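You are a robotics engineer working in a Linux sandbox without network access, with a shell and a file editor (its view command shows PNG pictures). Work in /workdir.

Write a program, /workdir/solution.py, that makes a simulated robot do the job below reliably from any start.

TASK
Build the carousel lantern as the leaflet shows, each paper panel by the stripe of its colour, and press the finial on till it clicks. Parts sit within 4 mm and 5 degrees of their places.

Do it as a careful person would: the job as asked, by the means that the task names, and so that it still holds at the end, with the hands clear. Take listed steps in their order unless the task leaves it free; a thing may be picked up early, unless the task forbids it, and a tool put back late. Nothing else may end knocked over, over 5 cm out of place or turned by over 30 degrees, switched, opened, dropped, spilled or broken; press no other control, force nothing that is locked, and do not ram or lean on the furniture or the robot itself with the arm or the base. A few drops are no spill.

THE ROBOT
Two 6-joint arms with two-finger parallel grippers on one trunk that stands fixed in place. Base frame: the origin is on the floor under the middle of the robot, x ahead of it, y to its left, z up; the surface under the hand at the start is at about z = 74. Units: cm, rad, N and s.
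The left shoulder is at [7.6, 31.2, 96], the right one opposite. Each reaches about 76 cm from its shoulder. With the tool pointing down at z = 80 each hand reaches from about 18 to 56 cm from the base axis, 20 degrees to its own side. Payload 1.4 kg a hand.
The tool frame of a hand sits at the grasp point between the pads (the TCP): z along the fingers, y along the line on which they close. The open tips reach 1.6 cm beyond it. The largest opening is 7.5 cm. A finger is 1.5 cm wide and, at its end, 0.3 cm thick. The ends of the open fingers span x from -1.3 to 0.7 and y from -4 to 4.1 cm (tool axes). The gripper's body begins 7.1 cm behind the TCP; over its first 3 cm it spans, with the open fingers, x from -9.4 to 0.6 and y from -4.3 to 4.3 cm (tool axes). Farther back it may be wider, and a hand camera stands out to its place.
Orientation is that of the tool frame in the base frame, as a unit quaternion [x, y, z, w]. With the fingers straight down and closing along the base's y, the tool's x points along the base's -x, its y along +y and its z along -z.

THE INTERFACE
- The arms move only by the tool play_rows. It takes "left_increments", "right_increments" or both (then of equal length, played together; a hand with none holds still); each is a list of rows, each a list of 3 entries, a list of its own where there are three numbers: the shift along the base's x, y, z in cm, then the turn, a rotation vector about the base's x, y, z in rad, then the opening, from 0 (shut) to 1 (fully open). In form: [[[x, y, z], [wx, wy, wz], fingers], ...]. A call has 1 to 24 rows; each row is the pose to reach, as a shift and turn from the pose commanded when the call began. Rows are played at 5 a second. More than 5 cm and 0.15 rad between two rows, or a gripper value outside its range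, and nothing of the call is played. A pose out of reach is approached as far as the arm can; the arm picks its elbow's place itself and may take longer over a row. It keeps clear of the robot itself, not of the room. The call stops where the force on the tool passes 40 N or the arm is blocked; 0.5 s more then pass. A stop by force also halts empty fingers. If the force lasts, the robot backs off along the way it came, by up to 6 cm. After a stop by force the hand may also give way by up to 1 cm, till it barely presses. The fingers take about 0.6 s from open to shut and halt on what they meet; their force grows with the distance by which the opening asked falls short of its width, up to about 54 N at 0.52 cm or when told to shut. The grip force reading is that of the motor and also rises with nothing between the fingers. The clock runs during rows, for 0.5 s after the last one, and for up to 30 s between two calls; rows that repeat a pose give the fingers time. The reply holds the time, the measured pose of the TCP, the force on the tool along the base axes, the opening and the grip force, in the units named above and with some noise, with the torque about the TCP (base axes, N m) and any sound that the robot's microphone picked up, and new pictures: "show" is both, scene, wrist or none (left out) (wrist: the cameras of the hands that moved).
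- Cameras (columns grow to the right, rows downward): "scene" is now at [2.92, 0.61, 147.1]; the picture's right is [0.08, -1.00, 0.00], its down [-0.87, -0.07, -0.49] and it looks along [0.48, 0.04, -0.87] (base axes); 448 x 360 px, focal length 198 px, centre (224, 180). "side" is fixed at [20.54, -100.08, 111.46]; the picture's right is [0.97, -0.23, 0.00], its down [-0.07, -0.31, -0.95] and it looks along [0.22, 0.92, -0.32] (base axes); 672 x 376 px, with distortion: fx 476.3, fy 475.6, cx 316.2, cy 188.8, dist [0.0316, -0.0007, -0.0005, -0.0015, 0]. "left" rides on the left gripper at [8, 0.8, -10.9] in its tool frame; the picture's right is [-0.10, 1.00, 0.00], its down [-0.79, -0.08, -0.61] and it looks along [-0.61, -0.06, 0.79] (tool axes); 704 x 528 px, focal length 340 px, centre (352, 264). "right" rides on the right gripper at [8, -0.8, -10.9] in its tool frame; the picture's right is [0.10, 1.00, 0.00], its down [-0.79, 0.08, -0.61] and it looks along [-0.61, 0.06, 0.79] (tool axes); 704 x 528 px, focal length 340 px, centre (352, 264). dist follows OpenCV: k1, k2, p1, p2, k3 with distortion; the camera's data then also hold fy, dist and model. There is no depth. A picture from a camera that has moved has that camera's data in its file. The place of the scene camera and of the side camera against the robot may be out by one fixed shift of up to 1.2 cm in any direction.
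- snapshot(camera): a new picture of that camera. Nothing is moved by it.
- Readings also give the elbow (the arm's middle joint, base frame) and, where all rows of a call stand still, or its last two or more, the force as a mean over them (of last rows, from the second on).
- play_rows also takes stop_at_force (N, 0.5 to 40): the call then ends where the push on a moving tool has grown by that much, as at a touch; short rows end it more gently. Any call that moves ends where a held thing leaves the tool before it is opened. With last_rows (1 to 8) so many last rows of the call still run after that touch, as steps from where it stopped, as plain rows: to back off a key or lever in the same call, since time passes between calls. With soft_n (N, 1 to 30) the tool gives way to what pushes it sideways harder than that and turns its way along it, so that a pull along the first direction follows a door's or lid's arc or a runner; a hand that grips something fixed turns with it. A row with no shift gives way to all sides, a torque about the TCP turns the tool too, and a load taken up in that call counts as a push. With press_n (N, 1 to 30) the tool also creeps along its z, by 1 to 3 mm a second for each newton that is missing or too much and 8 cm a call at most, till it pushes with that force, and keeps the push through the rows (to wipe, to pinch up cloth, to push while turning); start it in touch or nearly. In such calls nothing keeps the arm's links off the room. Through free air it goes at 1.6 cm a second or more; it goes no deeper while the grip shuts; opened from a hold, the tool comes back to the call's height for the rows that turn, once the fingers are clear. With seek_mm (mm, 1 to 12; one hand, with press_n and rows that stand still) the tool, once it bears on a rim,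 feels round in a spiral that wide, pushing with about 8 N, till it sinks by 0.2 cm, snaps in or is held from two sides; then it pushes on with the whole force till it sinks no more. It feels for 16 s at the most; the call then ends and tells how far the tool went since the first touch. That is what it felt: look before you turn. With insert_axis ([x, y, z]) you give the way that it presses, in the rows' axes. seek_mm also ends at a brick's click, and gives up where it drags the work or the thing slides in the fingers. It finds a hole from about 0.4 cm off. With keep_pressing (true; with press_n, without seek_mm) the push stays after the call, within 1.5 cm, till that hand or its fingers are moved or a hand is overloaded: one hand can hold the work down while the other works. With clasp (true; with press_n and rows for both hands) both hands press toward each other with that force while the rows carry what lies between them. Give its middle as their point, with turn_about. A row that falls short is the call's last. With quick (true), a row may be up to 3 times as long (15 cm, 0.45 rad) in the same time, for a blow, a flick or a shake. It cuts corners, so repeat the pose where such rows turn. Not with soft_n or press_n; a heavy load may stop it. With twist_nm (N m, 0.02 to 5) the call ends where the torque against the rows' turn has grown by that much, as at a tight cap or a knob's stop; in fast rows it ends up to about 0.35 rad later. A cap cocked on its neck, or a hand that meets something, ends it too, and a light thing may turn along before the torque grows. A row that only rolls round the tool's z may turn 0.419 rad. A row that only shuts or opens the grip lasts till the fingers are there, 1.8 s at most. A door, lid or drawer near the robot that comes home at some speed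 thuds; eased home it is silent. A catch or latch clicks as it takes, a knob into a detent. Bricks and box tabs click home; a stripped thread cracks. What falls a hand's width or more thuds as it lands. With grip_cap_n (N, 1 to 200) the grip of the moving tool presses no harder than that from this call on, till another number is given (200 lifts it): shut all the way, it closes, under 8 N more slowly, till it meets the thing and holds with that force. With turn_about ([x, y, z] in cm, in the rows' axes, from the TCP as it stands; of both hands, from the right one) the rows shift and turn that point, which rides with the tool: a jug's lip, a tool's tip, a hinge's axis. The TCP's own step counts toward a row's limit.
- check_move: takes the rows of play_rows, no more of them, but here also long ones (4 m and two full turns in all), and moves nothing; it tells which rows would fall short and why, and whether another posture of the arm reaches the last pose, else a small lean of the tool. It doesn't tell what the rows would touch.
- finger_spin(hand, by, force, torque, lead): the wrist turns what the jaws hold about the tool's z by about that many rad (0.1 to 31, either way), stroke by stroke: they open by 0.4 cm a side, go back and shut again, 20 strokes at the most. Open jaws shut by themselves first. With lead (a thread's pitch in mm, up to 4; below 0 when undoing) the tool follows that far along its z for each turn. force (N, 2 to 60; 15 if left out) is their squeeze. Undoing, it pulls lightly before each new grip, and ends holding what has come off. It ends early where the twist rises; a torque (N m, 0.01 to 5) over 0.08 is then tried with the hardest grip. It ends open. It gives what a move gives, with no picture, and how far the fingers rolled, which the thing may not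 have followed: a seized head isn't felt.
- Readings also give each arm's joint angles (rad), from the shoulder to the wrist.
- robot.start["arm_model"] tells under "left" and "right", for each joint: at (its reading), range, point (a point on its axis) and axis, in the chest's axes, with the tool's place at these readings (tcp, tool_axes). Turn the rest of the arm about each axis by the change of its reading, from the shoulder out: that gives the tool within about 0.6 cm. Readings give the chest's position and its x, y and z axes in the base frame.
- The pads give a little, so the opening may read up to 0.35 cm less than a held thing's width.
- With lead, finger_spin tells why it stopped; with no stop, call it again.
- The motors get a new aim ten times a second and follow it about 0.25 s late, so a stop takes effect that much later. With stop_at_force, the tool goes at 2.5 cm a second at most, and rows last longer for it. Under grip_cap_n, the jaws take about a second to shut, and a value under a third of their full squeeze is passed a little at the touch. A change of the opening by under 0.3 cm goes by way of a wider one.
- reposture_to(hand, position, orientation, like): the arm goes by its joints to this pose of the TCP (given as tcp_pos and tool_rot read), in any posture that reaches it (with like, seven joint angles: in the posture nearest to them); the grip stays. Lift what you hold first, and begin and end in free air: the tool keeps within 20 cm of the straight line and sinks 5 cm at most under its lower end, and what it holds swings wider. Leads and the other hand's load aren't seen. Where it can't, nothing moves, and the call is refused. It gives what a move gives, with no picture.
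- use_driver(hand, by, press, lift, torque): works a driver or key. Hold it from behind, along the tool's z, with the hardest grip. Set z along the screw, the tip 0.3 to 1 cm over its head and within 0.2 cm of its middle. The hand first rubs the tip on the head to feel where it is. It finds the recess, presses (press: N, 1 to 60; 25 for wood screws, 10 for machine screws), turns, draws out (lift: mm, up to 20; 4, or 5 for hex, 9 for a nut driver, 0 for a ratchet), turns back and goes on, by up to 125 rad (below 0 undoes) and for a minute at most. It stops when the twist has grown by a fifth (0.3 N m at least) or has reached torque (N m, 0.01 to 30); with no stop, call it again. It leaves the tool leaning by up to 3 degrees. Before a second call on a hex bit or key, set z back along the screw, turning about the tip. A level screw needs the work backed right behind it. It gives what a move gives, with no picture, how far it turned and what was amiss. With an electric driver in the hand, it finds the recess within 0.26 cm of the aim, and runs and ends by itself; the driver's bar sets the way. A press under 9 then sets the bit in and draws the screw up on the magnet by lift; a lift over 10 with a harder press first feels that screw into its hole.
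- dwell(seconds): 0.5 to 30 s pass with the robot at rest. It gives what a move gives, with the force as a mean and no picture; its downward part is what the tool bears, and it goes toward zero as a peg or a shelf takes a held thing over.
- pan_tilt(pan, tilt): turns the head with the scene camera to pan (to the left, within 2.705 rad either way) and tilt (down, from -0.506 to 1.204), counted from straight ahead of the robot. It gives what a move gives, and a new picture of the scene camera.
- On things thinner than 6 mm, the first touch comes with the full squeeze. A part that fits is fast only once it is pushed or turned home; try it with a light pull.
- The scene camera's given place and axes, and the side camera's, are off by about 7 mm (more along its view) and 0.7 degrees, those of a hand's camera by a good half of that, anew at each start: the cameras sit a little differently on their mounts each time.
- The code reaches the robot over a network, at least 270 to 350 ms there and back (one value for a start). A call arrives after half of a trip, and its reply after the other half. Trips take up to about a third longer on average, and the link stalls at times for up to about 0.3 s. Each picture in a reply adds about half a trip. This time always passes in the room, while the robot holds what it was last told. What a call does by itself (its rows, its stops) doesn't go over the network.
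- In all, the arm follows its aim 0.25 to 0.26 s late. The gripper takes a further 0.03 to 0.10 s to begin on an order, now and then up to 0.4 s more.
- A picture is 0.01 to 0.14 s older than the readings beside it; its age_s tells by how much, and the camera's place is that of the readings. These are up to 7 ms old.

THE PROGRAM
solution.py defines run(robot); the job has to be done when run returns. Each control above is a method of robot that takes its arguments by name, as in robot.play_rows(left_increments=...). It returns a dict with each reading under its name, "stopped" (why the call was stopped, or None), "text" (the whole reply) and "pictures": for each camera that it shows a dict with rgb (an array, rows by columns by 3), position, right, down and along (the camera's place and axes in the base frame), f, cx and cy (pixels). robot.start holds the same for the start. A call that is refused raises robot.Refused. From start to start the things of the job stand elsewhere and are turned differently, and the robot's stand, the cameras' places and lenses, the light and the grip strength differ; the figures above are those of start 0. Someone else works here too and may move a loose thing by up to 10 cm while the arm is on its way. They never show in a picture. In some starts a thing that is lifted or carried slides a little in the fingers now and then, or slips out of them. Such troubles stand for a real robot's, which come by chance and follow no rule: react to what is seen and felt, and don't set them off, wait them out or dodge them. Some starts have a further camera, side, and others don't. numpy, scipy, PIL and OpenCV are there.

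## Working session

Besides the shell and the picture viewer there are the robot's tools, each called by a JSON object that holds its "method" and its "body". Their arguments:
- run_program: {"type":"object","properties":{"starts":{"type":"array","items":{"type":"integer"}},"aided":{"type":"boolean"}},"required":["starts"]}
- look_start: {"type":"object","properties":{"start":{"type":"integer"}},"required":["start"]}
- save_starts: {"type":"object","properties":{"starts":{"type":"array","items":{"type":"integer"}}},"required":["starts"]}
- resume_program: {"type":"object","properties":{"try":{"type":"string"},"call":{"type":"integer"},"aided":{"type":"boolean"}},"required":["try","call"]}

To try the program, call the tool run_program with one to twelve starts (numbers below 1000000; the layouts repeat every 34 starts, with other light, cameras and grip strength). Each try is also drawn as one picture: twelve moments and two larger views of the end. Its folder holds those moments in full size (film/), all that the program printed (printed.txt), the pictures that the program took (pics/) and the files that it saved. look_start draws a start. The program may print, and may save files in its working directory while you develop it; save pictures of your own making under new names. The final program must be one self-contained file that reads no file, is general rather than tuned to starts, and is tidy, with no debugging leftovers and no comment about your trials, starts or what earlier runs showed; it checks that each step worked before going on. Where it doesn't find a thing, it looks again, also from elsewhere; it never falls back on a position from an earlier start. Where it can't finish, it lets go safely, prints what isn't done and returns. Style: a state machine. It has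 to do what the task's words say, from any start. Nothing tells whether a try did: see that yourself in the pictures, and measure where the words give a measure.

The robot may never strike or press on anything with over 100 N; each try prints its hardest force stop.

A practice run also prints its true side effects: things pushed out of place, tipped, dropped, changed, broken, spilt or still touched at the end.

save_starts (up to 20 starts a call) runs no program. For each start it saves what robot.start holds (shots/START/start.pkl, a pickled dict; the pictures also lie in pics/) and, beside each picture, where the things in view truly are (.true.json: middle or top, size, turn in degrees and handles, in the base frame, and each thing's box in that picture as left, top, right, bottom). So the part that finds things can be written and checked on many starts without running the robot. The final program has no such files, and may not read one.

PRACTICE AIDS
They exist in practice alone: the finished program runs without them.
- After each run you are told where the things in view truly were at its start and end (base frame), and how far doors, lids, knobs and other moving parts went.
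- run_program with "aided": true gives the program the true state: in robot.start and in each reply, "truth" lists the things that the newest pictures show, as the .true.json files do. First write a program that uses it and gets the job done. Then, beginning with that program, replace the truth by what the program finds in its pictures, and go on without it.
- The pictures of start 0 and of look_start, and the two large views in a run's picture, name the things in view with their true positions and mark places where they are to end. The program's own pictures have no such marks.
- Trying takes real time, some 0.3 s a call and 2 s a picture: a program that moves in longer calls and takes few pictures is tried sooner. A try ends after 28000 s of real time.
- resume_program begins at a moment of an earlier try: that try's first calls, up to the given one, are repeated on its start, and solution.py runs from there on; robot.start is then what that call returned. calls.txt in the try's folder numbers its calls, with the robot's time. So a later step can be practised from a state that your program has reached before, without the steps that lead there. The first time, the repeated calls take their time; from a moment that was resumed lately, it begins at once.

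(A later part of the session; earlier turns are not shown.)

```bash
cd /workdir; cat src/parts.py
```

```text
# ---------------------------------------------------------------- the parts, and how they may be held

UNNOTICED = np.array([0.08, 0.08, 0.08, 0.008, 0.008, 0.008])      # how far anything may have shifted unseen
SLIDE = np.array([0.1, 0.03, 0.1, 0.006, 0.04, 0.006])             # how a part shifts between the pads (tool axes)
HOVER = 1.8                                                        # the height over a rim at which a part arrives
SNUG = np.array([0.03, 0.03, 0.01, 0.003, 0.003, 0.02])            # the play of a tenon in its hole
TOLERANCE = (0.4, 5 * DEGREE)                                      # how far a part may sit from its place
WORKPLACE = np.array([44.0, 0.0, TABLE_Z])                         # the middle of what the hands reach


@contextlib.contextmanager
def supposing(thing, T, is_placed=False):
    """For a while the thing counts as standing at this pose."""
    before = thing.parent, thing.local, thing.is_placed
    thing.parent, thing.local, thing.is_placed = None, T, is_placed
    try:
        yield
    finally:
        thing.parent, thing.local, thing.is_placed = before


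def resting(height, count=1, span=2 * math.pi, lean=0.0):
    """A way to rest on a level surface: with the origin this high, leaning so far, and turned in equal steps."""
    yaws = (np.arange(count) - (count - 1) / 2) * span / count
    return [np.array([pose(height * UP, rot_z(yaw) @ rot_y(lean)) for yaw in yaws])]


class Thing(Body):
    """Something on the table. It is searched for in steps of `step`; its height and tilt vary by `wobble`."""

    proof = GOOD_FIT            # how well its outline has to fit where it is first found
    headings, rolls = 1, 1      # the ways to lie that look alike
    is_small = False            # it is easily mistaken, so it has to be found from near by and from two sides
    trust = 1.0                 # the weight of what its outline tells
    on_edge = (0.4, 0.22)       # how it is raised and tilted on uneven ground
    floors = ()                 # what it may stand on, and so does not count as hiding its foot

    def __init__(self, kit, name, shape, rests, step, wobble=(0.003, 1e-4)):
        super().__init__(kit.world, name, shape)
        self.kit, self.rests, self.step, self.wobble = kit, rests, step, wobble
        self.balls = shape_balls(shape)
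        self.is_stowed = False      # it stands in a hole or a slot, and moves only with its parent
        self.is_missed = False      # it has to be looked for before it is used
        self.is_placed, self.last_seen = False, None
        self.home = None            # where a hand has taken it from
        self.hint = None            # the cost and the direction of a first view that a second one has to bear out
        self.slid = HERE            # how far the robot has slid it

    def all_balls(self, T):
        """Balls that fill the thing and its riders when it has this pose."""
        return np.vstack([moved_balls(T @ local, member.balls) for member, local in self.family()])

    def forget(self):
        """It is not where it was thought to be."""
        self.last_seen = self.last_seen if self.hint else self.pose()[:3, 3]
        self.parent, self.local, self.hint, self.is_stowed, self.is_snug = None, None, None, False, False

    def middle(self, T=None):
        return apply(self.pose() if T is None else T, self.balls[:, :3].mean(0))

    def lookalikes(self, T):
        """The poses that colours alone do not tell from this one."""
        if tilt_of(T) < 1.0:
            return [T]
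        middle = pose(self.middle(T))
        return [middle @ pose(turn=rot_z(2 * math.pi * k / self.headings)) @ inv(middle) @ T @ pose(turn=rot_z(n * QUARTER))
                for k in range(self.headings) for n in range(self.rolls)]

    def merit(self, sighting):
        """More than 0 where a sighting shows this thing."""
        return sighting.found - self.proof if sighting.found > self.proof and sighting.colour() > 0.25 else 0.0

    def on_the_level(self, shift, turn, wobble):
        """The covariance of a move over the surface that the thing stands on."""
        return self.spread((shift, shift, wobble[0], wobble[1], wobble[1], turn), pose(self.pose()[:3, 3]))

    def leeway(self):
        """Covariances of how it may have moved since it was last seen: as a rule, and at worst."""
        return self.on_the_level(0.08, 0.008, (0.003, 1e-4)), self.on_the_level(1.2, 0.1, self.wobble)

    def is_sure(self):
        base = self.kit.base
        return (self.is_known() and base.is_known() and self.hint is None
                and np.trace(self.world.doubt(base, self)[:3, :3]) < 0.45 ** 2)


class Grip:
    """A tool pose in a part's frame that puts the pads, this far beyond the TCP, on a point."""

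    def __init__(self, point, yaw, pitch, depth, cost=0.0, roll=0):
        R = down(yaw * DEGREE, pitch * DEGREE, roll * DEGREE)
        self.pose, self.cost = pose(np.array(point, float) - depth * R[:, 2], R), cost + abs(roll) / 6


class Part(Thing):
    """A piece of the lantern. Its `tips` go `entry` deep into its place; it is lifted by `lift` to come free."""

    sides, width, spare, force = 24, 1.0, 2.4, 54
    lift, entry, tips = 2.0, 1.0, [(0.0, 0.0, 0.0)]
    aim = (0.08, 0.08, 0.2, 0.03, 0.03, 0.3)      # how well it is lined up over its place
    play, bite = 0.35, 0.27                       # it is in with its tips within this play, and this deep
    glide = 0.3                                   # it may be let go this high, and slides home by itself
    ways_in = ("plain", "stir")
    fits_snugly, has_flanks = False, True
    may_lie = True                                # the fingers find a hold on it when it lies on the table

    def __init__(self, kit, name, shape, rests, step=0.8, wobble=(0.03, 0.005)):
        super().__init__(kit, name, shape, rests, step, wobble)
        self.turns = [pose(turn=rot_z(2 * math.pi * k / self.sides)) for k in range(self.sides)]
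        self.mouth = pose(np.mean(self.tips, 0))
        self.bad_holds = []
        body = Solids([(shape, HERE)])
        hand = kit.rig.arms[0].hand_balls(self.width + self.spare)
        self.grips = [g for g in self.ways_to_hold() if body.gap(moved_balls(g.pose, hand)) > 0.25]

    def ways_to_hold(self):
        raise NotImplementedError

    def places(self):
        """The poses in which the part may end."""
        raise NotImplementedError

    def next_places(self):
        return self.places()

    def bearers(self):
        """The things to be measured when the part goes to its place."""
        return [self.kit.base]

    def rise(self):
        """How far it has to be lifted to come free."""
        return max(self.lift, self.entry + 1.0) if self.parent is self.kit.base else self.lift

    def heights(self, slack):
        """How high over its place it is let go and is brought in; with slack (up to 1) the two are nearer together."""
        return slack * self.glide, self.entry + HOVER * (1.0 - slack / 2)

    def awkwardness(self, tool):
        """A cost for putting it in with the tool in this pose."""
        return 0.0

    def squared(self, hold):
        """What becomes of a hold when the pads have centred the part and turned it square to themselves."""
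        across = hold[:3, 1] * [1.0, 1.0, 0.0]
        across = unit(across if self.sides > 4 else across * (np.abs(across) == np.abs(across).max()))
        R, pads = rot(np.cross(hold[:3, 1], across)) @ hold[:3, :3], apply(hold, UP)
        return pose(pads - (pads @ across) * across - R[:, 2], R)

    def come_square(self, arm):
        """Takes in that the part lies flat between the pads of the hand that holds it."""
        hold = self.squared(inv(self.local))
        pads = pose(apply(hold, UP), np.array([np.cross(hold[:3, 1], UP), hold[:3, 1], UP]).T)
        A = adjoint(inv(pads))
        firmness = np.square([0.0, 1 / 0.06, 0.0, self.has_flanks / 0.012, 0.0, (self.sides <= 4) / 0.012])
        self.world.measure(arm, self, inv(hold), (A.T * firmness) @ A, np.zeros(6))

    def regain(self, picture):
        """Searches a picture for the held part, over all the ways in which it may have slid between the pads."""
        local, pads, sightings = self.local, pose(UP), []
        steps = (0.0, -0.6, 0.6, -1.2, 1.2)
        for x, z, turn in itertools.product(steps, steps, (0.0, -0.2, 0.2)):
            self.local = pads @ pose((x, 0.0, z), rot_y(turn)) @ inv(pads) @ local
            sightings.append(Sighting(picture, self, self.spread(2.2 * SLIDE, self.parent.tool)))
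        self.local = local
        best = max(sightings, key=lambda sighting: sighting.is_telling and sighting.matched * sighting.found)
        log('    regain', self.name, best.found, best.is_telling and best.matched, sightings[0].found, sightings.index(best))  #D
        if not best.is_telling or best.found < (0.75 if picture.camera is self.parent.camera else 0.55):
            return False
        self.world.loosen(self, 8 * SLIDE, self.parent.tool)
        best.take_in(False)
        return True

    def vagueness(self):
        """How unsure it is where the tips are over the base: the largest level deviation, and its bearing."""
        doubt = self.world.doubt(self.kit.base, self)
        levers = [self.pose()[:2, :3] @ np.hstack([np.eye(3), -hat(np.array(tip))]) for tip in self.tips]
        sizes, ways = np.linalg.eigh(np.mean([lever @ doubt @ lever.T for lever in levers], 0))
        return math.sqrt(sizes[1]), math.atan2(ways[1, 1], ways[0, 1])

    def nearest_place(self, goal):
        """The end pose, as now known, that is most like this one."""
        place = min(self.places(), key=lambda T: distance(T, goal))
        if self.sides > 4:
            return place @ pose(turn=rot_z(yaw_of(inv(place) @ goal)))
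        return min((place @ turn for turn in self.turns), key=lambda T: angle(T, goal))

    def is_like(self, T):
        """Whether it has about this pose."""
        return (np.linalg.norm(self.middle(T) - self.middle()) < 2.0
                and min(angle(T @ turn, self.pose()) for turn in self.turns) < 0.45)

    def over(self, goal):
        """How far the tips are from where they belong: the most that one is off to the side, and too high."""
        miss = apply(inv(goal) @ self.pose(), self.tips) - self.tips
        return float(np.hypot(miss[:, 0], miss[:, 1]).max()), float(miss[:, 2].max())

    def is_in(self, goal):
        aside, height = self.over(goal)
        return aside < self.play and height < self.entry - self.bite

    def is_right(self, margin=0.15):
        """Whether it sits in its place, with this share of the tolerance to spare."""
        goal = self.nearest_place(self.pose())
        shift = max(distance(goal, self.pose()), np.linalg.norm(self.middle(goal) - self.middle()))
        return max(shift / TOLERANCE[0], angle(goal, self.pose()) / TOLERANCE[1]) < 1.0 - margin

    def leeway(self):
        unnoticed = self.spread(UNNOTICED)
        if isinstance(self.parent, Arm):
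            slide = self.spread(SLIDE, self.parent.tool)
            return slide + 0.1 * unnoticed, 30 * slide
        if self.is_stowed:
            return (0.1 * unnoticed, 0 * unnoticed) if self.is_snug else (unnoticed, 9 * unnoticed)
        return unnoticed, self.on_the_level(1.0, 0.1, self.on_edge)


class Light(Part):
    sides, width, spare, force, entry = 36, 3.6, 2.0, 30, WELL_DEPTH
    proof, is_small, trust = 0.76, True, 0.3
    aim = (0.08, 0.08, 0.2, 0.04, 0.04, 0.3)

    def ways_to_hold(self):
        return [Grip((0.005 * pitch, 0, 1.25 + 0.004 * abs(pitch)), 0, pitch, 1.2, abs(pitch - 20) / 20 + 2 * (pitch > 50), roll)
                for pitch in (-30, -15, 0, 15, 28, 38, 46, 52) for roll in (0, -9, 9, -17, 17)]

    def places(self):
        wells = [self.kit.base.pose() @ pose((0, y, -WELL_DEPTH)) for y in (-WELL, WELL)]
        taken = [light.pose() for light in self.kit.lights if light.is_placed and light is not self]
        return [well for well in wells if all(distance(well, T) > 2.5 for T in taken)]

    def is_entering(self):
        """Whether it is held so near to a well that the well's rim may be taken for its own."""
        return isinstance(self.parent, Arm) and min(distance(well, self.pose()) for well in self.places()) < self.entry + 1.0

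    def leeway(self):
        near, far = super().leeway()
        return near, far * (not self.is_entering())

    def regain(self, picture):
        return not self.is_entering() and super().regain(picture)


class Spindle(Part):
    width, lift, entry, tips = 1.6, TENON + 1.0, TENON, [(0.0, 0.0, -TENON)]
    ways_in, fits_snugly = ("stir",), True
    headings, is_small = 2, True

    def ways_to_hold(self):
        return [Grip((0, 0, 1.9), 0, pitch, 0.6, abs(pitch - 28) / 20) for pitch in (-30, -15, 15, 28, 38, 46, 78)]

    def places(self):
        return [self.kit.base.pose()]


class Carousel(Part):
    width, lift, entry, tips = 1.4, 4.5, 1.5, [(0.0, 0.0, -1.5)]

    def ways_to_hold(self):
        return [Grip((0, 0, 1.3), 0, pitch, 0.9, abs(pitch - 15) / 20) for pitch in (0, 15, 28, 38, 46)]

    def places(self):
        return [pose(apply(self.kit.spindle.pose(), SPINDLE_HEIGHT * UP), self.kit.base.pose()[:3, :3])]

    def bearers(self):
        return [self.kit.base, self.kit.spindle]


class Post(Part):
    sides, width, spare, lift, entry, tips = 1, 1.8, 2.0, TENON + 1.0, TENON, [(0.0, 0.0, -TENON)]
    aim = (0.08, 0.08, 0.2, 0.03, 0.03, 0.025)
    ways_in, fits_snugly, glide = ("stir", "stir", "lean"), True, 0.5
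    headings, rolls, is_small = 2, 4, True

    def ways_to_hold(self):
        return [Grip((0, 0, z), yaw, pitch, 0.3, z / 5 + abs(pitch - 28) / 25) for yaw in (0, 90, 180, 270)
                for z in (4, 6.5, 9, 11.5) for pitch in (-70, -55, -40, -20, 0, 15, 28, 40, 52, 65, 78)]

    def places(self):
        sockets = [self.kit.base.pose() @ pose(turn=rot_z(k * QUARTER)) @ pose((-SOCKET, SOCKET, 0)) for k in range(4)]
        taken = [post.pose() for post in self.kit.posts if post.is_placed and post is not self]
        return [socket for socket in sockets if all(distance(socket, T) > 2.5 for T in taken)]

    def next_places(self):
        """The socket that is hardest to get at from the rack's side, while few posts are in the way."""
        side = math.copysign(0.5, self.kit.rack.pose()[1, 3])
        return [max(self.places(), key=lambda T: T[0, 3] - side * T[1, 3])]


class Panel(Part):
    sides, width, spare, lift, entry = 2, 0.35, 2.4, 3.6, POST_HEIGHT
    tips = [(0.0, -PANEL_HALF, 0.0), (0.0, PANEL_HALF, 0.0)]
    aim = (0.06, 0.08, 0.2, 0.015, 0.03, 0.008)
    ways_in, glide, may_lie = ("plain", "rock", "plain", "stir"), 1.5, False

    def __init__(self, kit, colour):
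        super().__init__(kit, colour + " panel", panel_shape(colour), resting(0.17, 24, lean=QUARTER), 1.2)
        self.colour = colour

    def ways_to_hold(self):
        by_top = [Grip((0, y, PANEL_HEIGHT - 0.7), 90, pitch, 0.8, abs(y) / 4 + abs(pitch - 15) / 40)
                  for y in (-4.5, -2.2, 0, 2.2, 4.5) for pitch in (-45, -30, -15, 0, 15, 30, 45, 55, 65, 75)]
        by_side = [Grip((0, 0.7 - PANEL_HALF, z), 90, pitch, 0.8, 2.0) for z in (4, 7, 10) for pitch in (40, 60, 85, 115)]
        return by_top + by_side

    def awkwardness(self, tool):
        return np.square(max(0.0, 130.0 - tilt_of(tool) / DEGREE) / 7.0)

    def places(self):
        return [self.kit.base.pose() @ pose(turn=rot_z(STRIPES.index(self.colour) * QUARTER)) @ pose((SOCKET, 0, 0))]


class Frame(Part):
    sides, width, spare, lift, entry = 4, 1.8, 2.4, 2.5, 1.3
    tips = [(x, y, 0.0) for x in (-SOCKET, SOCKET) for y in (-SOCKET, SOCKET)]
    aim, play = (0.1, 0.1, 0.2, 0.015, 0.015, 0.01), 0.5

    def ways_to_hold(self):
        return [Grip((x, 0, 0.62 + 0.003 * pitch), 0, pitch, 1.25, abs(pitch - 10) / 20)
                for x in (-3.1, 2.4) for pitch in (0, 12, 24, 36)]

    def places(self):
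        return [self.kit.base.pose() @ pose((0, 0, POST_HEIGHT))]


class Finial(Part):
    width, spare, entry, glide, bite, has_flanks = 2.8, 2.0, 1.0, 0.0, 0.2, False
    headings, is_small, on_edge, trust = 12, True, (0.35, 0.03), 0.5

    def merit(self, sighting):
        return sighting.found and 0.5 * (sighting.found + sighting.outline.stands_out() - 1.12 - 0.1 * tilt_of(self.pose()))

    def ways_to_hold(self):
        return [Grip((0, 0, 2.05), 0, pitch, depth, abs(pitch - 10) / 20 + 6.0 * (depth - 0.8))
                for pitch in range(-105, 121, 15) for depth in (0.8, 1.25)]

    def places(self):
        return [self.kit.frame.pose() @ pose((0, 0, FRAME_THICKNESS))]

    def bearers(self):
        return [self.kit.base, self.kit.frame]


class Bar(Part):
    """The rack's bar, which holds the posts and serves as a handle."""

    sides, width, spare, lift = 2, 3.2, 2.0, 0.0

    def ways_to_hold(self):
        return [Grip((x, 0, 1.35), 0, pitch, 0.9, abs(pitch - 20) / 20)
                for x in (-9.5, -5.8, 0, 5.8, 9.5) for pitch in (0, 15, 28, 40)]


class Kit:
    """All things on the table, and the search for them in a picture."""

    def __init__(self, rig):
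        self.rig, self.world = rig, rig.world
        self.trunk = Body(self.world, "trunk", trunk_shape())
        self.world.put(self.trunk, HERE, np.zeros(6))
        self.table = Thing(self, "table", table_shape(), resting(0.0, 5, 0.25), 2.0)
        self.table.proof = FAIR_FIT
        self.leaflet = Thing(self, "leaflet", leaflet_shape(), resting(0.0, 9, 0.9, 0.49), 2.0, (0.3, 0.02))
        self.base = Thing(self, "base", base_shape(), resting(BASE_TOP - TABLE_Z, 36), 1.5)
        self.rack = Thing(self, "rack", rack_shape(), resting(BOARD_TOP - TABLE_Z, 36), 1.5)
        self.tray = Thing(self, "tray", tray_shape(), resting(BOARD_TOP - TABLE_Z, 9, 1.2), 1.5)
        self.lights = [Light(self, "tea light %d" % k, light_shape(), resting(0.0)) for k in (1, 2)]
        self.spindle = Spindle(self, "spindle", spindle_shape(), resting(0.8, 24, lean=QUARTER))
        self.carousel = Carousel(self, "carousel", carousel_shape(), resting(5.8) + resting(3.6), 1.0, (0.7, 0.06))
        self.posts = [Post(self, "post %d" % k, post_shape(), resting(0.9, 36, lean=QUARTER)) for k in (1, 2, 3, 4)]
        self.panels = [Panel(self, colour) for colour in RACK_ORDER]
        self.frame = Frame(self, "top frame", frame_shape(), resting(0.9, 12, QUARTER), 1.0, (0.4, 0.05))
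        self.finial = Finial(self, "finial", finial_shape(), resting(1.4, 8, lean=QUARTER) + resting(0.0))
        self.finial.floors = (self.trunk, self.table, self.tray)
        self.steps = [self.lights, [self.spindle], [self.carousel], self.posts, self.panels, [self.frame], [self.finial]]
        self.steps = [list(s) for s in self.steps]  #D
        self.parts = [part for step in self.steps for part in step]

        self.stow(Bar(self, "rack's bar", bar_shape(), []), self.rack, pose((0, BAR_Y, 0)), 0.1 * SNUG)
        self.stow(self.spindle, self.rack, pose((*SPINDLE_AT, TENON + 0.05)), 1.3 * SNUG)
        for post, x in zip(self.posts, RACK_SLOTS):
            self.stow(post, self.rack, pose((x, BAR_Y, TENON + 0.05)), 1.3 * SNUG)
        self.stow_panels()

    def stow(self, part, parent, local, sigma, is_snug=True):
        self.world.put(part, local, sigma, parent)
        part.is_stowed, part.is_snug = True, is_snug

    def stow_panels(self):
        for panel, x in zip(self.panels, RACK_SLOTS):
            self.stow(panel, self.rack, pose((x, PANEL_Y, 0)), (0.08, 0.12, 0.02, 0.002, 0.03, 0.01), False)

    def sort_panels(self, picture):
        """Tells by their colours which panel stands in which slot of the rack."""
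        slots = np.array([inv(picture.camera.pose()) @ panel.pose() for panel in self.panels])
        scores = {panel: picture.colour_score(panel.shape.spots[panel.shape.spots[:, 2] > 10], slots, 1.0)
                  for panel in self.panels}
        self.panels[:] = max(itertools.permutations(self.panels),
                             key=lambda order: sum(scores[panel][k] for k, panel in enumerate(order)))
        log('  order', [p.colour for p in self.panels], np.array([scores[p] for p in self.panels]))  #D
        self.stow_panels()

    def fix(self, part):
        """The part is in its place for good."""
        if part.fits_snugly:
            self.stow(part, self.base, inv(self.base.pose()) @ part.nearest_place(part.pose()), SNUG)
        part.is_placed = part.is_stowed = True

    def to_do(self):
        return [part for part in self.parts if not part.is_placed]

    def next_parts(self):
        """What is left of the first step that is not done."""
        steps = [[part for part in step if not part.is_placed] for step in self.steps]
        return next((step for step in steps if step), [])

    def loose(self):
        """What stands about by itself, the big things first."""
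        parts = [part for part in self.parts if not part.is_stowed and not isinstance(part.parent, Arm)]
        return [self.base, self.rack, self.tray] + parts

    def loose_near(self, point):
        return [thing for thing in self.loose() if thing.is_known()
                and balls_gap(moved_balls(thing.pose(), thing.balls), np.array([[*point[:2], TABLE_Z, 0.0]])) < 13.0]

    def usual_place(self, thing):
        """Where a thing that has not been seen yet is looked for first."""
        board = self.rack if thing in self.lights else self.tray
        is_near_board = isinstance(thing, Part) and board.is_known()
        return (3 * board.pose()[:3, 3] + WORKPLACE) / 4 if is_near_board else WORKPLACE

    def on_the_table(self, points):
        if not self.table.is_known():
            return np.ones(len(points), bool)
        return (np.abs(apply(inv(self.table.pose()), points)[:, :2]) < TABLE_HALF).all(1)

    def grid(self, step, centre=None):
        """Points of the table within the robot's view, or near a point."""
        low, high = ((17, -75), (85, 62)) if centre is None else (centre[:2] - 13, centre[:2] + 13)
        points = np.mgrid[low[0]:high[0]:step, low[1]:high[1]:step, TABLE_Z:TABLE_Z + 1].reshape(3, -1).T
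        return points[self.on_the_table(points)]

    def carriers(self, thing, points):
        """For points of the table: the height of the surface that this thing would find there, and whose it is."""
        heights, owners = np.full(len(points), TABLE_Z), np.full(len(points), None)
        boards = [(self.tray, BOARD_HALF), (self.rack, BOARD_HALF)]
        for carrier, half in boards + [(self.base, BASE_HALF)] * (thing.home is not None):
            if isinstance(thing, Part) and carrier.is_known():
                on = (np.abs(apply(inv(carrier.pose()), points)[:, :2]) < half).all(1)
                heights[on], owners[on] = carrier.pose()[2, 3], carrier
        return heights, owners

    def resting_poses(self, thing, rest, points):
        """The poses in which a thing rests in this way at these points of the table."""
        points = np.column_stack([points[:, :2], self.carriers(thing, points)[0]])
        poses = np.tile(rest, (len(points), 1, 1))
        poses[:, :3, 3] += np.repeat(points, len(rest), 0)
        return poses

    def beside(self, thing):
        """The solids of all else that stands on the table."""
        return Solids([(b.shape, b.pose()) for b in self.world.things()
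                       if not b.rides_on(thing) and b not in (self.table, self.trunk)])

    def free_spots(self, thing, step):
        """Points a little over the table and what lies on it, where there is room for a thing."""
        points, others = self.grid(step), self.beside(thing)
        points[:, 2] = self.carriers(thing, points)[0] + 1.7
        return points[[others.gap(np.array([[*point, 0.0]])) > 1.0 for point in points]]

    def guesses(self, picture, thing, centre=None):
        """The likeliest poses of a thing by the colours in a picture, where no other thing stands; the best first."""
        others, points, found = self.beside(thing), self.grid(thing.step, centre), []

        def is_possible(T):
            balls = moved_balls(T, thing.balls)
            return not isinstance(thing, Part) or (others.gap(balls) > -0.9 and picture.frames(balls[:, :3]).all())

        for rest in thing.rests:
            some = picture.likeliest(thing, self.resting_poses(thing, rest, points), thing.step, is_possible)
            log('    guess', thing.name, [(round(s, 2), *T[:2, 3].round().tolist()) for s, T in some])  #D
            found += [(score, T) for score, T in some if score > 0.7 * some[0][0]]
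        return [T for _, T in sorted(found, key=lambda guess: -guess[0])]

    def best_sighting(self, picture, thing, centre):
        """The best of all guesses by its outline: cost, pose, sighting and what the thing stands on."""
        options = []
        guesses = [T for T in self.guesses(picture, thing, centre) if picture.overlooks(T[:3, 3]) or not thing.is_small]
        for T in itertools.chain(*map(thing.lookalikes, guesses)):
            heights, owners = self.carriers(thing, around(thing.middle(T), 1.7))
            wobble = np.maximum(thing.wobble, thing.on_edge) if np.ptp(heights) > 0.1 else thing.wobble
            with supposing(thing, T):
                sighting = Sighting(picture, thing, thing.on_the_level(thing.step, 0.12, wobble))
                merit = thing.merit(sighting)
            if merit > 0.0:
                log('      try', T[:3, 3], np.degrees(tilt_of(T)), sighting.found, merit)  #D
                options.append((0.06 * tilt_of(T) - merit, T, sighting, owners[-1]))
        return cheapest(options)

    def discover(self, picture, thing, centre=None):
        """Searches a picture for a thing and measures it; the world stays as it is if the thing is not found."""
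        cost, *found = self.best_sighting(picture, thing, centre)
        if not found:
            return False
        (T, sighting, owner), hint = found, thing.hint
        before, ray = hint and thing.pose(), unit(T[:3, 3] - picture.camera.pose()[:3, 3])
        if hint and cost > hint[0] + 0.1 * (distance(before, T) < 6.0) and not thing.is_like(picture.camera.pose() @ sighting.seen):
            return False
        self.world.put(thing, T, np.zeros(6))
        sighting.take_in(True)
        if owner in (self.rack, self.base):
            self.world.attach(thing, owner)
        if not (hint and thing.is_like(before)):
            thing.hint = (cost, ray) if thing.is_small else None
        elif ray @ hint[1] < 0.94:
            thing.hint = None
        log('    FOUND', thing.name, sighting.found, cost, thing.hint is None, show(thing.pose()))  #D
        return True

    def spot(self, picture, thing):
        """Measures a thing where it is thought to be or, if it is loose and not there, nearby."""
        if not thing.is_known():
            return self.discover(picture, thing)
        if thing.hint and self.discover(picture, thing):
            return True
        found = picture.locate(thing)
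        if found is False and isinstance(thing.parent, Arm):
            return thing.regain(picture)
        if found is False and thing in self.loose() and not thing.hint:
            return self.discover(picture, thing, thing.pose()[:3, 3])
        return found
```

```bash
cd /workdir; cat src/vision.py; cat src/debug.py; cat ed.py mk.sh lg.sh
```

```text
# ---------------------------------------------------------------- pictures

def tone_match(hsv, tone):
    """How well (0 to 1) colours fit tones, given as rows of TONE_TABLE."""
    off = np.abs((hsv[..., 0] - tone[..., 0] + 180.0) % 360.0 - 180.0)
    fit = np.minimum((tone[..., 1] - off) / 6.0,
                     np.minimum(hsv[..., 1] - tone[..., 2], hsv[..., 2] - tone[..., 4]) / 0.1)
    fit = np.minimum(fit, np.minimum(tone[..., 3] - hsv[..., 1], tone[..., 5] - hsv[..., 2]) / 0.1)
    return np.clip(fit + 0.5, 0.0, 1.0)


def open_ended(table):
    table = table.copy()
    table[:, [2, 4]] -= table[:, [2, 4]] <= 0.0
    table[:, [3, 5]] += table[:, [3, 5]] >= 1.0
    return table


TONE_LIMITS = open_ended(TONE_TABLE)
LEAST_OUTLINE, SEARCH_REACH = 45.0, 40.0      # pixels
SURPRISE = 25.0                               # the misfit beyond which a thing counts as moved
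FAIR_FIT, GOOD_FIT, FINE_FIT = 0.4, 0.62, 0.72      # shares of an outline that lie on edges of the picture
SEAMED = TONE_NAMES.index("gold")             # an edge with this tone on both sides is only a seam
NEAREST = 6.5                                 # nearer edges are not used


def sample(image, uv, border=0.0):
    uv = uv.astype(np.float32)
    return cv2.remap(image, uv[..., 0], uv[..., 1], cv2.INTER_LINEAR, borderValue=border)


def camera_pose(data):
    axes = np.array([data["right"], data["down"], data["along"]], float).T
    return pose(data["position"], Rotation.from_matrix(axes).as_matrix())


class Picture:
    """A picture, and the finding and measuring of things in it."""

    def __init__(self, world, camera, data, grey_part):
        self.world, self.camera = world, camera
        self.focal, self.centre = data["f"], np.array([data["cx"] - 0.5, data["cy"] - 0.5])
        rgb = np.asarray(data["rgb"], np.float32) / 255.0
        self.size = np.array(rgb.shape[1::-1])
        grey = self.project(apply(inv(camera.pose()), grey_part))
        cast = np.median(sample(rgb, np.clip(grey, 1, self.size - 2)[None])[0], 0) + 0.02
        burnt = np.clip((rgb.min(2, keepdims=True) - 0.85) / 0.1, 0.0, 1.0)
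        self.rgb = rgb * (burnt + (1 - burnt) * np.clip(cast[1] / cast, 0.87, 1.15) ** 0.8).astype(np.float32)
        self.hsv = cv2.cvtColor(self.rgb, cv2.COLOR_RGB2HSV)
        self.maps = {}

    def project(self, points):
        return points[..., :2] / np.maximum(points[..., 2:], 0.5) * self.focal + self.centre

    def inside(self, uv, border=4):
        return ((uv > border) & (uv < self.size - 1 - border)).all(-1)

    def tone_map(self, tone, blur):
        key = (tone, round(blur, 1))
        if key not in self.maps:
            if (tone, 0) not in self.maps:
                self.maps[tone, 0] = tone_match(self.hsv, TONE_LIMITS[tone])
            self.maps[key] = cv2.GaussianBlur(self.maps[tone, 0], (0, 0), max(blur, 0.3))
        return self.maps[key]

    def hidden(self, points, body):
        """Which of these points the arms hide, or things other than this body and its riders."""
        eye = self.camera.pose()[:3, 3]
        others = Solids([(b.shape, b.pose()) for b in self.world.things() if not b.rides_on(body) and b not in body.floors])
        balls = np.vstack([arm.balls() for arm in self.world.arms])
        balls = balls[np.linalg.norm(balls[:, :3] - eye, axis=1) > balls[:, 3] + 2.5]
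        return others.hide(points, eye, 0.04) | balls_hide(balls, points, eye, 0.15)

    def frames(self, points):
        seen = apply(inv(self.camera.pose()), points)
        return self.inside(self.project(seen), 10) & (seen[:, 2] > 6.0)

    def overlooks(self, points):
        """Which of these points are near enough, and seen steeply enough, to tell a small part there."""
        rays = self.camera.pose()[:3, 3] - points
        length = np.linalg.norm(rays, axis=-1)
        return (length < 46.0) & (rays[..., 2] > 0.42 * length)

    # ---- the search by colour

    def colour_score(self, spots, poses, blur):
        """For many poses of a body in the camera's frame: how well its spots' colours fit (up to 1)."""
        score = np.zeros(len(poses))
        for k in range(0, len(poses), 10000):
            some = poses[k:k + 10000].astype(np.float32)
            uv = self.project(spots[:, :3].astype(np.float32) @ some[:, :3, :3].transpose(0, 2, 1) + some[:, None, :3, 3])
            for tone in np.unique(spots[:, 3]).astype(int):
                alike = spots[:, 3] == tone
                score[k:k + 10000] += sample(self.tone_map(tone, blur), uv[:, alike], 0.1) @ spots[alike, 4]
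        return score / np.maximum(spots[:, 4], 0.0).sum()

    def likeliest(self, body, poses, step, is_possible, count=4):
        """The few possible poses, some steps apart, at which the colours fit best and the body would be in sight."""
        seen, spots = inv(self.camera.pose()) @ poses, spots_of(body)
        own = spots[spots[:, 4] > 0, :3]
        middles = seen[:, :3, :3] @ own.mean(0) + seen[:, :3, 3]
        framed = self.inside(self.project(middles)) & (middles[:, 2] > 6.0)
        if not framed.any():
            return []
        poses, middles, found = poses[framed], middles[framed], []
        score = self.colour_score(spots, seen[framed], min(0.3 * step * self.focal / np.median(middles[:, 2]), 5.0))
        for _ in range(60):
            k = score.argmax()
            if len(found) == count or score[k] < 0.25:
                break
            is_fit = is_possible(poses[k]) and self.hidden(apply(poses[k], own), body).mean() < 0.7
            found += [(float(score[k]), poses[k])] * bool(is_fit)
            score[np.linalg.norm(middles - middles[k], axis=1) < 2.0 * is_fit + 1.1 * step] = 0.0
        return found

    def colour_fit(self, spots, seen, doubt):
        """The best fit by colour near a pose in the camera's frame, and its score."""
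        root = np.linalg.cholesky(doubt)
        g = np.eye(3)[:2] @ seen[:3, :3] * self.focal / max(seen[2, 3], 5.0)
        rows = np.vstack([np.hstack([np.tile(v, (len(spots), 1)), np.cross(spots[:, :3], v)]) for v in g]) @ root
        spread = rows.T @ rows / len(rows)
        width = max(math.sqrt(np.trace(spread)) / 2, 1.0)
        tries = RANDOM.normal(size=(1500, 6)) * 1.3
        while True:
            twists = tries @ root.T
            poses = np.tile(np.eye(4), (len(tries), 1, 1))
            poses[:, :3, :3] = Rotation.from_rotvec(twists[:, 3:]).as_matrix()
            poses[:, :3, 3] = twists[:, :3] + np.cross(twists[:, 3:], twists[:, :3]) / 2
            poses = seen @ poses
            score = self.colour_score(spots, poses, min(width / 2, 6.0) if width > 1.0 else 0.5)
            order = np.argsort(0.004 * np.square(tries).sum(1) - score)
            if width <= 1.0:
                return poses[order[0]], float(score[order[0]])
            width /= 1.4
            jitter = np.linalg.cholesky(np.linalg.inv(4 * np.eye(6) + 3 * spread / width ** 2))
            tries = np.repeat(tries[order[:25]], 24, 0) + RANDOM.normal(size=(600, 6)) @ jitter.T

    # ---- the measuring by edges

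    def outline(self, body, seen):
        """The edge points of a body and its snug riders that are in sight when it has this pose in the camera's frame."""
        eye, family, edges = inv(seen)[:3, 3], body.family(), []
        for k, (member, T) in enumerate(family):
            if member is body or member.is_snug:
                own = member.shape.edges(apply(inv(T), eye))
                edges.append(np.hstack([apply(T, own[:, :3]), own[:, 3:6] @ T[:3, :3].T, own[:, 6:9] @ T[:3, :3].T,
                                        own[:, 9:] + [0, 300 * k]]))
        edges = np.vstack(edges)
        edges = edges[~Solids([(member.shape, T) for member, T in family]).hide(edges[:, :3], eye, -0.015)]
        points, whole = apply(seen, edges[:, :3]), np.linalg.norm(edges[:, 3:6], axis=1).sum()
        edges = edges[self.inside(self.project(points)) & (np.linalg.norm(points, axis=1) > NEAREST) & (points[:, 2] > 3.0)]
        edges = edges[~self.hidden(apply(self.camera.pose() @ seen, edges[:, :3]), body)]
        return Outline(self, edges, seen, np.linalg.norm(edges[:, 3:6], axis=1).sum() / max(whole, 1e-6))

    def fit(self, body, prior, doubt):
        """The body's pose in the camera's frame by its edges, with the outline there; None if it is out of sight."""
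        seen, search = prior, doubt
        outline = self.outline(body, seen)
        if outline.length() < LEAST_OUTLINE:
            return None
        if outline.spread(search) > SEARCH_REACH / 3:
            spots = spots_of(body)
            spots = spots[~self.hidden(apply(self.camera.pose() @ prior, spots[:, :3]), body)]
            if np.maximum(spots[:, 4], 0.0).sum() > 3.0:
                seen = self.colour_fit(spots, seen, doubt)[0]
                search = np.linalg.inv(np.linalg.inv(doubt) + outline.stiffness() / 3.0 ** 2)
                outline = self.outline(body, seen)
        for _ in range(2):
            if outline.length() >= LEAST_OUTLINE and outline.spread(search) > 1.0:
                seen = seen @ screw(outline.best_shift(search, SEARCH_REACH))
                search = np.linalg.inv(np.linalg.inv(search) + outline.stiffness() / 1.0 ** 2)
                outline = self.outline(body, seen)
        if outline.length() < LEAST_OUTLINE:
            return None
        firmness = np.linalg.inv(doubt)
        for width in (1.6, 1.2, 0.9, 0.7):
            information, pull, _ = outline.match(width)
            seen = seen @ screw(np.linalg.solve(information + firmness, pull + firmness @ unscrew(inv(seen) @ prior)))
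            outline = Outline(self, outline.edges, seen, outline.share)
        return seen, outline

    def locate(self, body):
        """Measures a body where it is thought to be, give or take its leeway, and updates the world with it.

        Gives True if it is there, False if it is not, and None where too little of it is in sight.
        """
        near, far = body.leeway()
        sighting = Sighting(self, body, near)
        if sighting.seen is None:
            return None
        if sighting.is_telling and (sighting.found < GOOD_FIT or sighting.has_moved):
            wider = Sighting(self, body, near + far)
            better = 1.1 if wider.far < 4.5 else 2.0
            if wider.is_telling and wider.found > FINE_FIT and wider.matched > better * sighting.matched:
                sighting = wider
        self.last = (sighting.found, sighting.surprise, sighting.matched / max(sighting.found, 0.01), sighting.share, sighting.far)  #D
        if not sighting.is_telling and (sighting.has_moved or sighting.found < GOOD_FIT):
            return None
        if sighting.found < (GOOD_FIT if sighting.has_moved else FAIR_FIT):
            return False
        sighting.take_in(sighting.has_moved)
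        return True


def spots_of(body):
    """The coloured spots of a body and its riders."""
    return np.vstack([np.hstack([apply(T, member.shape.spots[:, :3]), member.shape.spots[:, 3:]])
                      for member, T in body.family()])


class Sighting:
    """What a picture tells of a body that may have moved by so much (a covariance) since it was last seen."""

    def __init__(self, picture, body, leeway):
        self.picture, self.body, self.leeway = picture, body, leeway
        self.seen, self.found, self.far, self.is_telling = None, 0.0, 0.0, False
        prior = inv(picture.camera.pose()) @ body.pose()
        doubt = body.world.doubt(picture.camera, body)
        fit = picture.fit(body, prior, doubt + leeway)
        if fit is not None:
            self.seen, outline = fit
            self.outline = outline
            information, pull, self.found = outline.match(0.7)
            self.information, self.pull = body.trust * information, body.trust * pull
            told = self.information @ unscrew(inv(prior) @ self.seen) + self.pull
            step = np.linalg.solve(self.information + np.linalg.inv(doubt + leeway), told)
            surprise = told @ (step - np.linalg.solve(self.information + np.linalg.inv(doubt), told))
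            self.has_moved, self.matched = surprise > SURPRISE, self.found * outline.length()
            self.far = math.sqrt(step @ np.linalg.solve(doubt + leeway, step))      # in standard deviations
            self.is_telling = outline.length() > LEAST_OUTLINE * (1.5 if outline.share > 0.3 else 11.0)
            self.surprise, self.share = surprise, outline.share  #D

    def colour(self):
        """How well the colours fit where the outline was found."""
        spots = spots_of(self.body)
        points = apply(self.picture.camera.pose() @ self.seen, spots[:, :3])
        spots = spots[self.picture.frames(points) & ~self.picture.hidden(points, self.body)]
        return float(self.picture.colour_score(spots, self.seen[None], 0.5)[0]) if (spots[:, 4] > 0).any() else 0.0

    def take_in(self, has_moved):
        world, slots = self.body.world, self.body.slots
        if has_moved:
            world.covariance[slots, slots] += self.leeway
        world.measure(self.picture.camera, self.body, self.seen, self.information, self.pull)


class Outline:
    """Edge points as a picture shows them, and how they would move with the body."""

    def __init__(self, picture, edges, seen, share):
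        self.picture, self.edges, self.share = picture, edges, share      # share: how much of the body is in sight
        R, points = seen[:3, :3], apply(seen, edges[:, :3])
        self.uv = picture.project(points)
        along = (picture.project(points + 0.01 * edges[:, 3:6] @ R.T) - self.uv) * 100.0
        self.step = np.linalg.norm(along, axis=1) + 1e-9
        self.along = along / self.step[:, None]
        self.normal = self.along[:, ::-1] * [-1.0, 1.0]
        inward = picture.project(points + 0.01 * edges[:, 6:9] @ R.T) - self.uv
        self.normal *= np.where((inward * self.normal).sum(1) < 0.0, -1.0, 1.0)[:, None]
        tilt = -(self.normal * points[:, :2]).sum(1) / points[:, 2]
        g = np.column_stack([self.normal, tilt]) @ R * (picture.focal / points[:, 2:])
        self.rows = np.hstack([g, np.cross(edges[:, :3], g)])
        self.scale = picture.focal / points[:, 2]
        self.flaw = np.square(0.012 * self.scale)      # the shape's own error, in square pixels
        self.number = np.unique(edges[:, 10], return_inverse=True)[1]
        self.weight = np.minimum(self.step, 5.0) / np.maximum(self.crowd(), 1.0) ** 3

    def crowd(self):
        """More than 1 for points that lie too near to another edge to be told from it."""
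        crowd = np.ones(len(self.uv))
        if len(self.uv):
            i, j = cKDTree(self.uv).query_pairs(5.0, output_type="ndarray").T
            close = ((self.number[i] != self.number[j]) & (np.abs((self.along[i] * self.along[j]).sum(1)) > 0.9)
                     & (np.abs(((self.uv[i] - self.uv[j]) * self.normal[i]).sum(1)) < 2.2))
            crowd[i[close]] = crowd[j[close]] = 2.0
        return crowd

    def length(self):
        return float(self.weight.sum())

    def stands_out(self):
        """The share of the outline that has the seamed tone on the inner side alone."""
        inner, outer = (tone_match(sample(self.picture.hsv, np.rint(self.uv + by * self.normal)[None])[0], TONE_LIMITS[SEAMED])
                        for by in (0.27 * self.scale[:, None], -3.0))
        return float(self.weight @ (inner * (1 - outer))) / self.length()

    def stiffness(self):
        return (self.rows.T * self.weight) @ self.rows / self.length()

    def spread(self, doubt):
        return math.sqrt(np.percentile(((self.rows @ doubt) * self.rows).sum(1), 90))

    def profiles(self, reach, step, some=slice(None)):
        """Across each edge point: offsets, the contrast there, and how much it looks like this edge."""
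        pad = int(round(2.0 / step))
        count = int(math.ceil(reach / step))
        offsets = np.arange(-count - pad, count + pad + 1) * step
        uv = self.uv[some, None] + offsets[:, None] * self.normal[some, None]
        colours = sum(sample(self.picture.rgb, uv + shift * self.along[some, None]) for shift in (-1.2, 0, 1.2)) / 3
        rise = colours[:, pad + 1:len(offsets) - pad + 1] - colours[:, pad - 1:-pad - 1]
        contrast = np.linalg.norm(rise, axis=2) / (2 * step) * self.picture.inside(uv[:, pad:-pad], 1)
        tones = self.edges[some, 9, None].astype(int)
        fits = tone_match(cv2.cvtColor(colours, cv2.COLOR_RGB2HSV), TONE_LIMITS[tones])
        tone = (0.3 + 0.7 * fits[:, 2 * pad:]) * (1.0 - 0.7 * fits[:, :-2 * pad] * (tones == SEAMED))
        peak = contrast >= cv2.dilate(contrast, np.ones((1, 3), np.uint8))
        self.blind = (colours.min((1, 2)) > 0.85) | (colours.max((1, 2)) < 0.07)
        return offsets[pad:-pad], contrast, peak * contrast / (contrast + 0.03) * tone

    def best_shift(self, doubt, reach):
        """The twist within this doubt that lays the outline best on the picture's edges."""
        some = np.unique(np.searchsorted(np.cumsum(self.weight), (np.arange(220) + 0.5) * self.length() / 220))
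        root = np.linalg.cholesky(doubt)
        rows = self.rows[some] @ root
        width = min(self.spread(doubt), reach / 3)
        offsets, _, likeness = self.profiles(3.5 * width + 2.0, 1.0, some)
        likeness = np.square(likeness).astype(np.float32)
        spread = rows.T @ rows / len(rows)
        tries = np.vstack([np.zeros(6), RANDOM.normal(size=(2500, 6)) * 1.2])
        width = max(width / 2.5, 0.8)
        while True:
            span = int(2 * width) + 1
            padded = np.pad(likeness, ((0, 0), (span, span)))
            table = np.max([padded[:, k:k + len(offsets)] * math.exp(-0.5 * ((k - span) / width) ** 2)
                            for k in range(2 * span + 1)], 0)
            at = np.clip(np.rint(tries @ rows.T - offsets[0]).astype(int), 0, len(offsets) - 1)
            score = table[np.arange(len(rows)), at].mean(1) - 0.004 * np.square(tries).sum(1)
            best = tries[np.argsort(-score)[:30]]
            if width <= 0.6:
                return root @ best[0]
            width /= 1.35
            jitter = np.linalg.cholesky(np.linalg.inv(4 * np.eye(6) + 2 * spread / width ** 2))
            tries = np.vstack([best, np.repeat(best, 25, 0) + RANDOM.normal(size=(750, 6)) @ jitter.T])

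    def match(self, width):
        """What the nearest edges in the picture tell of the pose, and the share of points that have one."""
        offsets, contrast, likeness = self.profiles(2.5 * width + 0.5, 0.5)
        at = (likeness * np.exp(-0.5 * (offsets / (1.5 * width)) ** 2))[:, 1:-1].argmax(1) + 1
        k = np.arange(len(at))
        a, b, c = contrast[k, at - 1], contrast[k, at], contrast[k, at + 1]
        self.miss = offsets[at] + np.clip(0.25 * (a - c) / np.minimum(a - 2 * b + c, -1e-6), -0.3, 0.3)
        self.sure = np.clip((likeness[k, at] - 0.1) / 0.3, 0.0, 1.0)
        weight = self.weight * self.sure / (1 + (self.miss / (0.6 * width)) ** 2) ** 2 / (4.0 * (0.35 ** 2 + self.flaw))
        rows = np.column_stack([self.rows, self.miss])
        shared = np.zeros((self.number.max() + 1, 7))
        np.add.at(shared, self.number, rows * weight[:, None])
        common = 0.25 ** 2 + np.bincount(self.number, self.flaw) / np.bincount(self.number)
        total = (rows.T * weight) @ rows - (shared.T / (np.bincount(self.number, weight) + 1 / common)) @ shared
        hits = self.sure * (np.abs(self.miss) < 0.9)
        found = float(self.weight @ hits / (self.weight @ (1 - 0.7 * self.blind * (1 - hits))))
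        return total[:6, :6], total[:6, 6], found

import traceback as _tb, pickle as _pk, os as _os, time as _time, zlib as _zl
_LOG=open('log.txt','a')
_T=[0.0];_N=[0]
def log(*a):
    with np.printoptions(precision=1,suppress=True,linewidth=200):
        print('%4.0f'%_T[0],*[('%.2f'%x if isinstance(x,float) else x) for x in a],file=_LOG,flush=True)
def show(T):
    return 'mm[%.1f %.1f %.1f] deg[%.1f %.1f %.1f]'%(*10*T[:3,3],*np.degrees(rotvec(T[:3,:3])))
def dump_state(rig):
    w=rig.world
    return dict(P=w.covariance.copy(),arms=[dict(errors=a.errors.copy(),read=a.read,play=a.play,opening=a.opening,aim=a.aim,trail=a.trail.copy(),lean=a.lean,grip=a.grip,held=a.held and a.held.name) for a in rig.arms],
        bodies=[(n.name,None if n.parent is None else getattr(n.parent,'name',None) or n.parent.hand,n.local,n.slots.start) for n in w.nodes if isinstance(n,Body)])
def instrument(robot):
    class Spy:
        Refused=getattr(robot,'Refused',Exception);start=robot.start;rig=None;calls=0;truth=None
        def __getattr__(s,name):
            def f(**k):
                s.calls+=1;r=getattr(robot,name)(**k)
                if 't' in r: _T[0]=r['t']
                if name=='check_move':
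                    if 'every row' not in r['text']: log('CHECKED',r['text'][:200])
                elif name=='snapshot': s.data=r['pictures'][k['camera']];s.cam=k['camera'];s.truth=r.get('truth')
                else:
                    ex=[l for l in r['text'].split('\n') if l and not l.startswith(('stops so far','left_','right_','chest','head','t:','right joints','left joints','right joints allow','left joints allow'))]
                    if ex or r.get('stopped'): log('NOTE call',s.calls,name,ex,r.get('stopped'))
                return r
            return f
    spy=Spy();init=Picture.__init__;loc=Picture.locate
    def pinit(self,world,*a):
        init(self,world,*a);_N[0]+=1;self.n=_N[0]
        open('p%03d.pkl'%self.n,'wb').write(_zl.compress(_pk.dumps(dict(cam=spy.cam,data={k:v for k,v in spy.data.items() if k!='rgb'},state=dump_state(world.arms[0].rig),rgb=spy.data['rgb'] if spy.cam=='scene' else None,call=spy.calls,truth=spy.truth)),1))
        log('  PIC',self.n,spy.cam,'call',spy.calls)
    def ploc(self,body,*a,**k):
        M=inv(self.camera.pose())@body.pose();f=loc(self,body,*a,**k)
        if f is not None: log('    see' if f else '    MISS',body.name,'%.2f chi %.0f len %.0f sh %.2f far %.1f'%self.last,show(inv(M)@inv(self.camera.pose())@body.pose()) if f else '')
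        return f
    Picture.__init__=pinit;Picture.locate=ploc
    return spy
def sub(f,a,b,n=1):
    f='/workdir/src/'+f+'.py';s=open(f).read();assert a in s,(f,a);open(f,'w').write(s.replace(a,b,n))
def cut(f,a,b,new):
    f='/workdir/src/'+f+'.py';s=open(f).read();i=s.index(a);j=s.index(b,i+1) if b else len(s);open(f,'w').write(s[:i]+new+s[j:])
#!/bin/sh
# ./mk.sh d  -> debug build;  ./mk.sh -> final build
cd /workdir; F="src/geom.py src/kin.py src/shapes.py src/world.py src/vision.py src/arm.py src/plan.py src/parts.py src/choice.py src/skills.py src/job.py"
if [ "$1" = d ]; then shift; cat $F src/debug.py $(for m in "$@"; do echo src/$m.py; done) > solution.py; else cat src/head.py $F | grep -v '#D$' > solution.py; fi
python -m py_compile solution.py; wc -l solution.py
awk -v a=$2 -v b=$3 '$1>=a && $1<=b' runs/${B:-015}_start$1/log.txt | grep -E "==|>>|TROUBLE|way |pick|held|MISS|regain|dragged|grip|FOUND|find|NOTE.*(reach|stopped)$4" | grep -v -E "== (FIT|SEAT|RECOVER|CHECK)" | cut -c1-170
```

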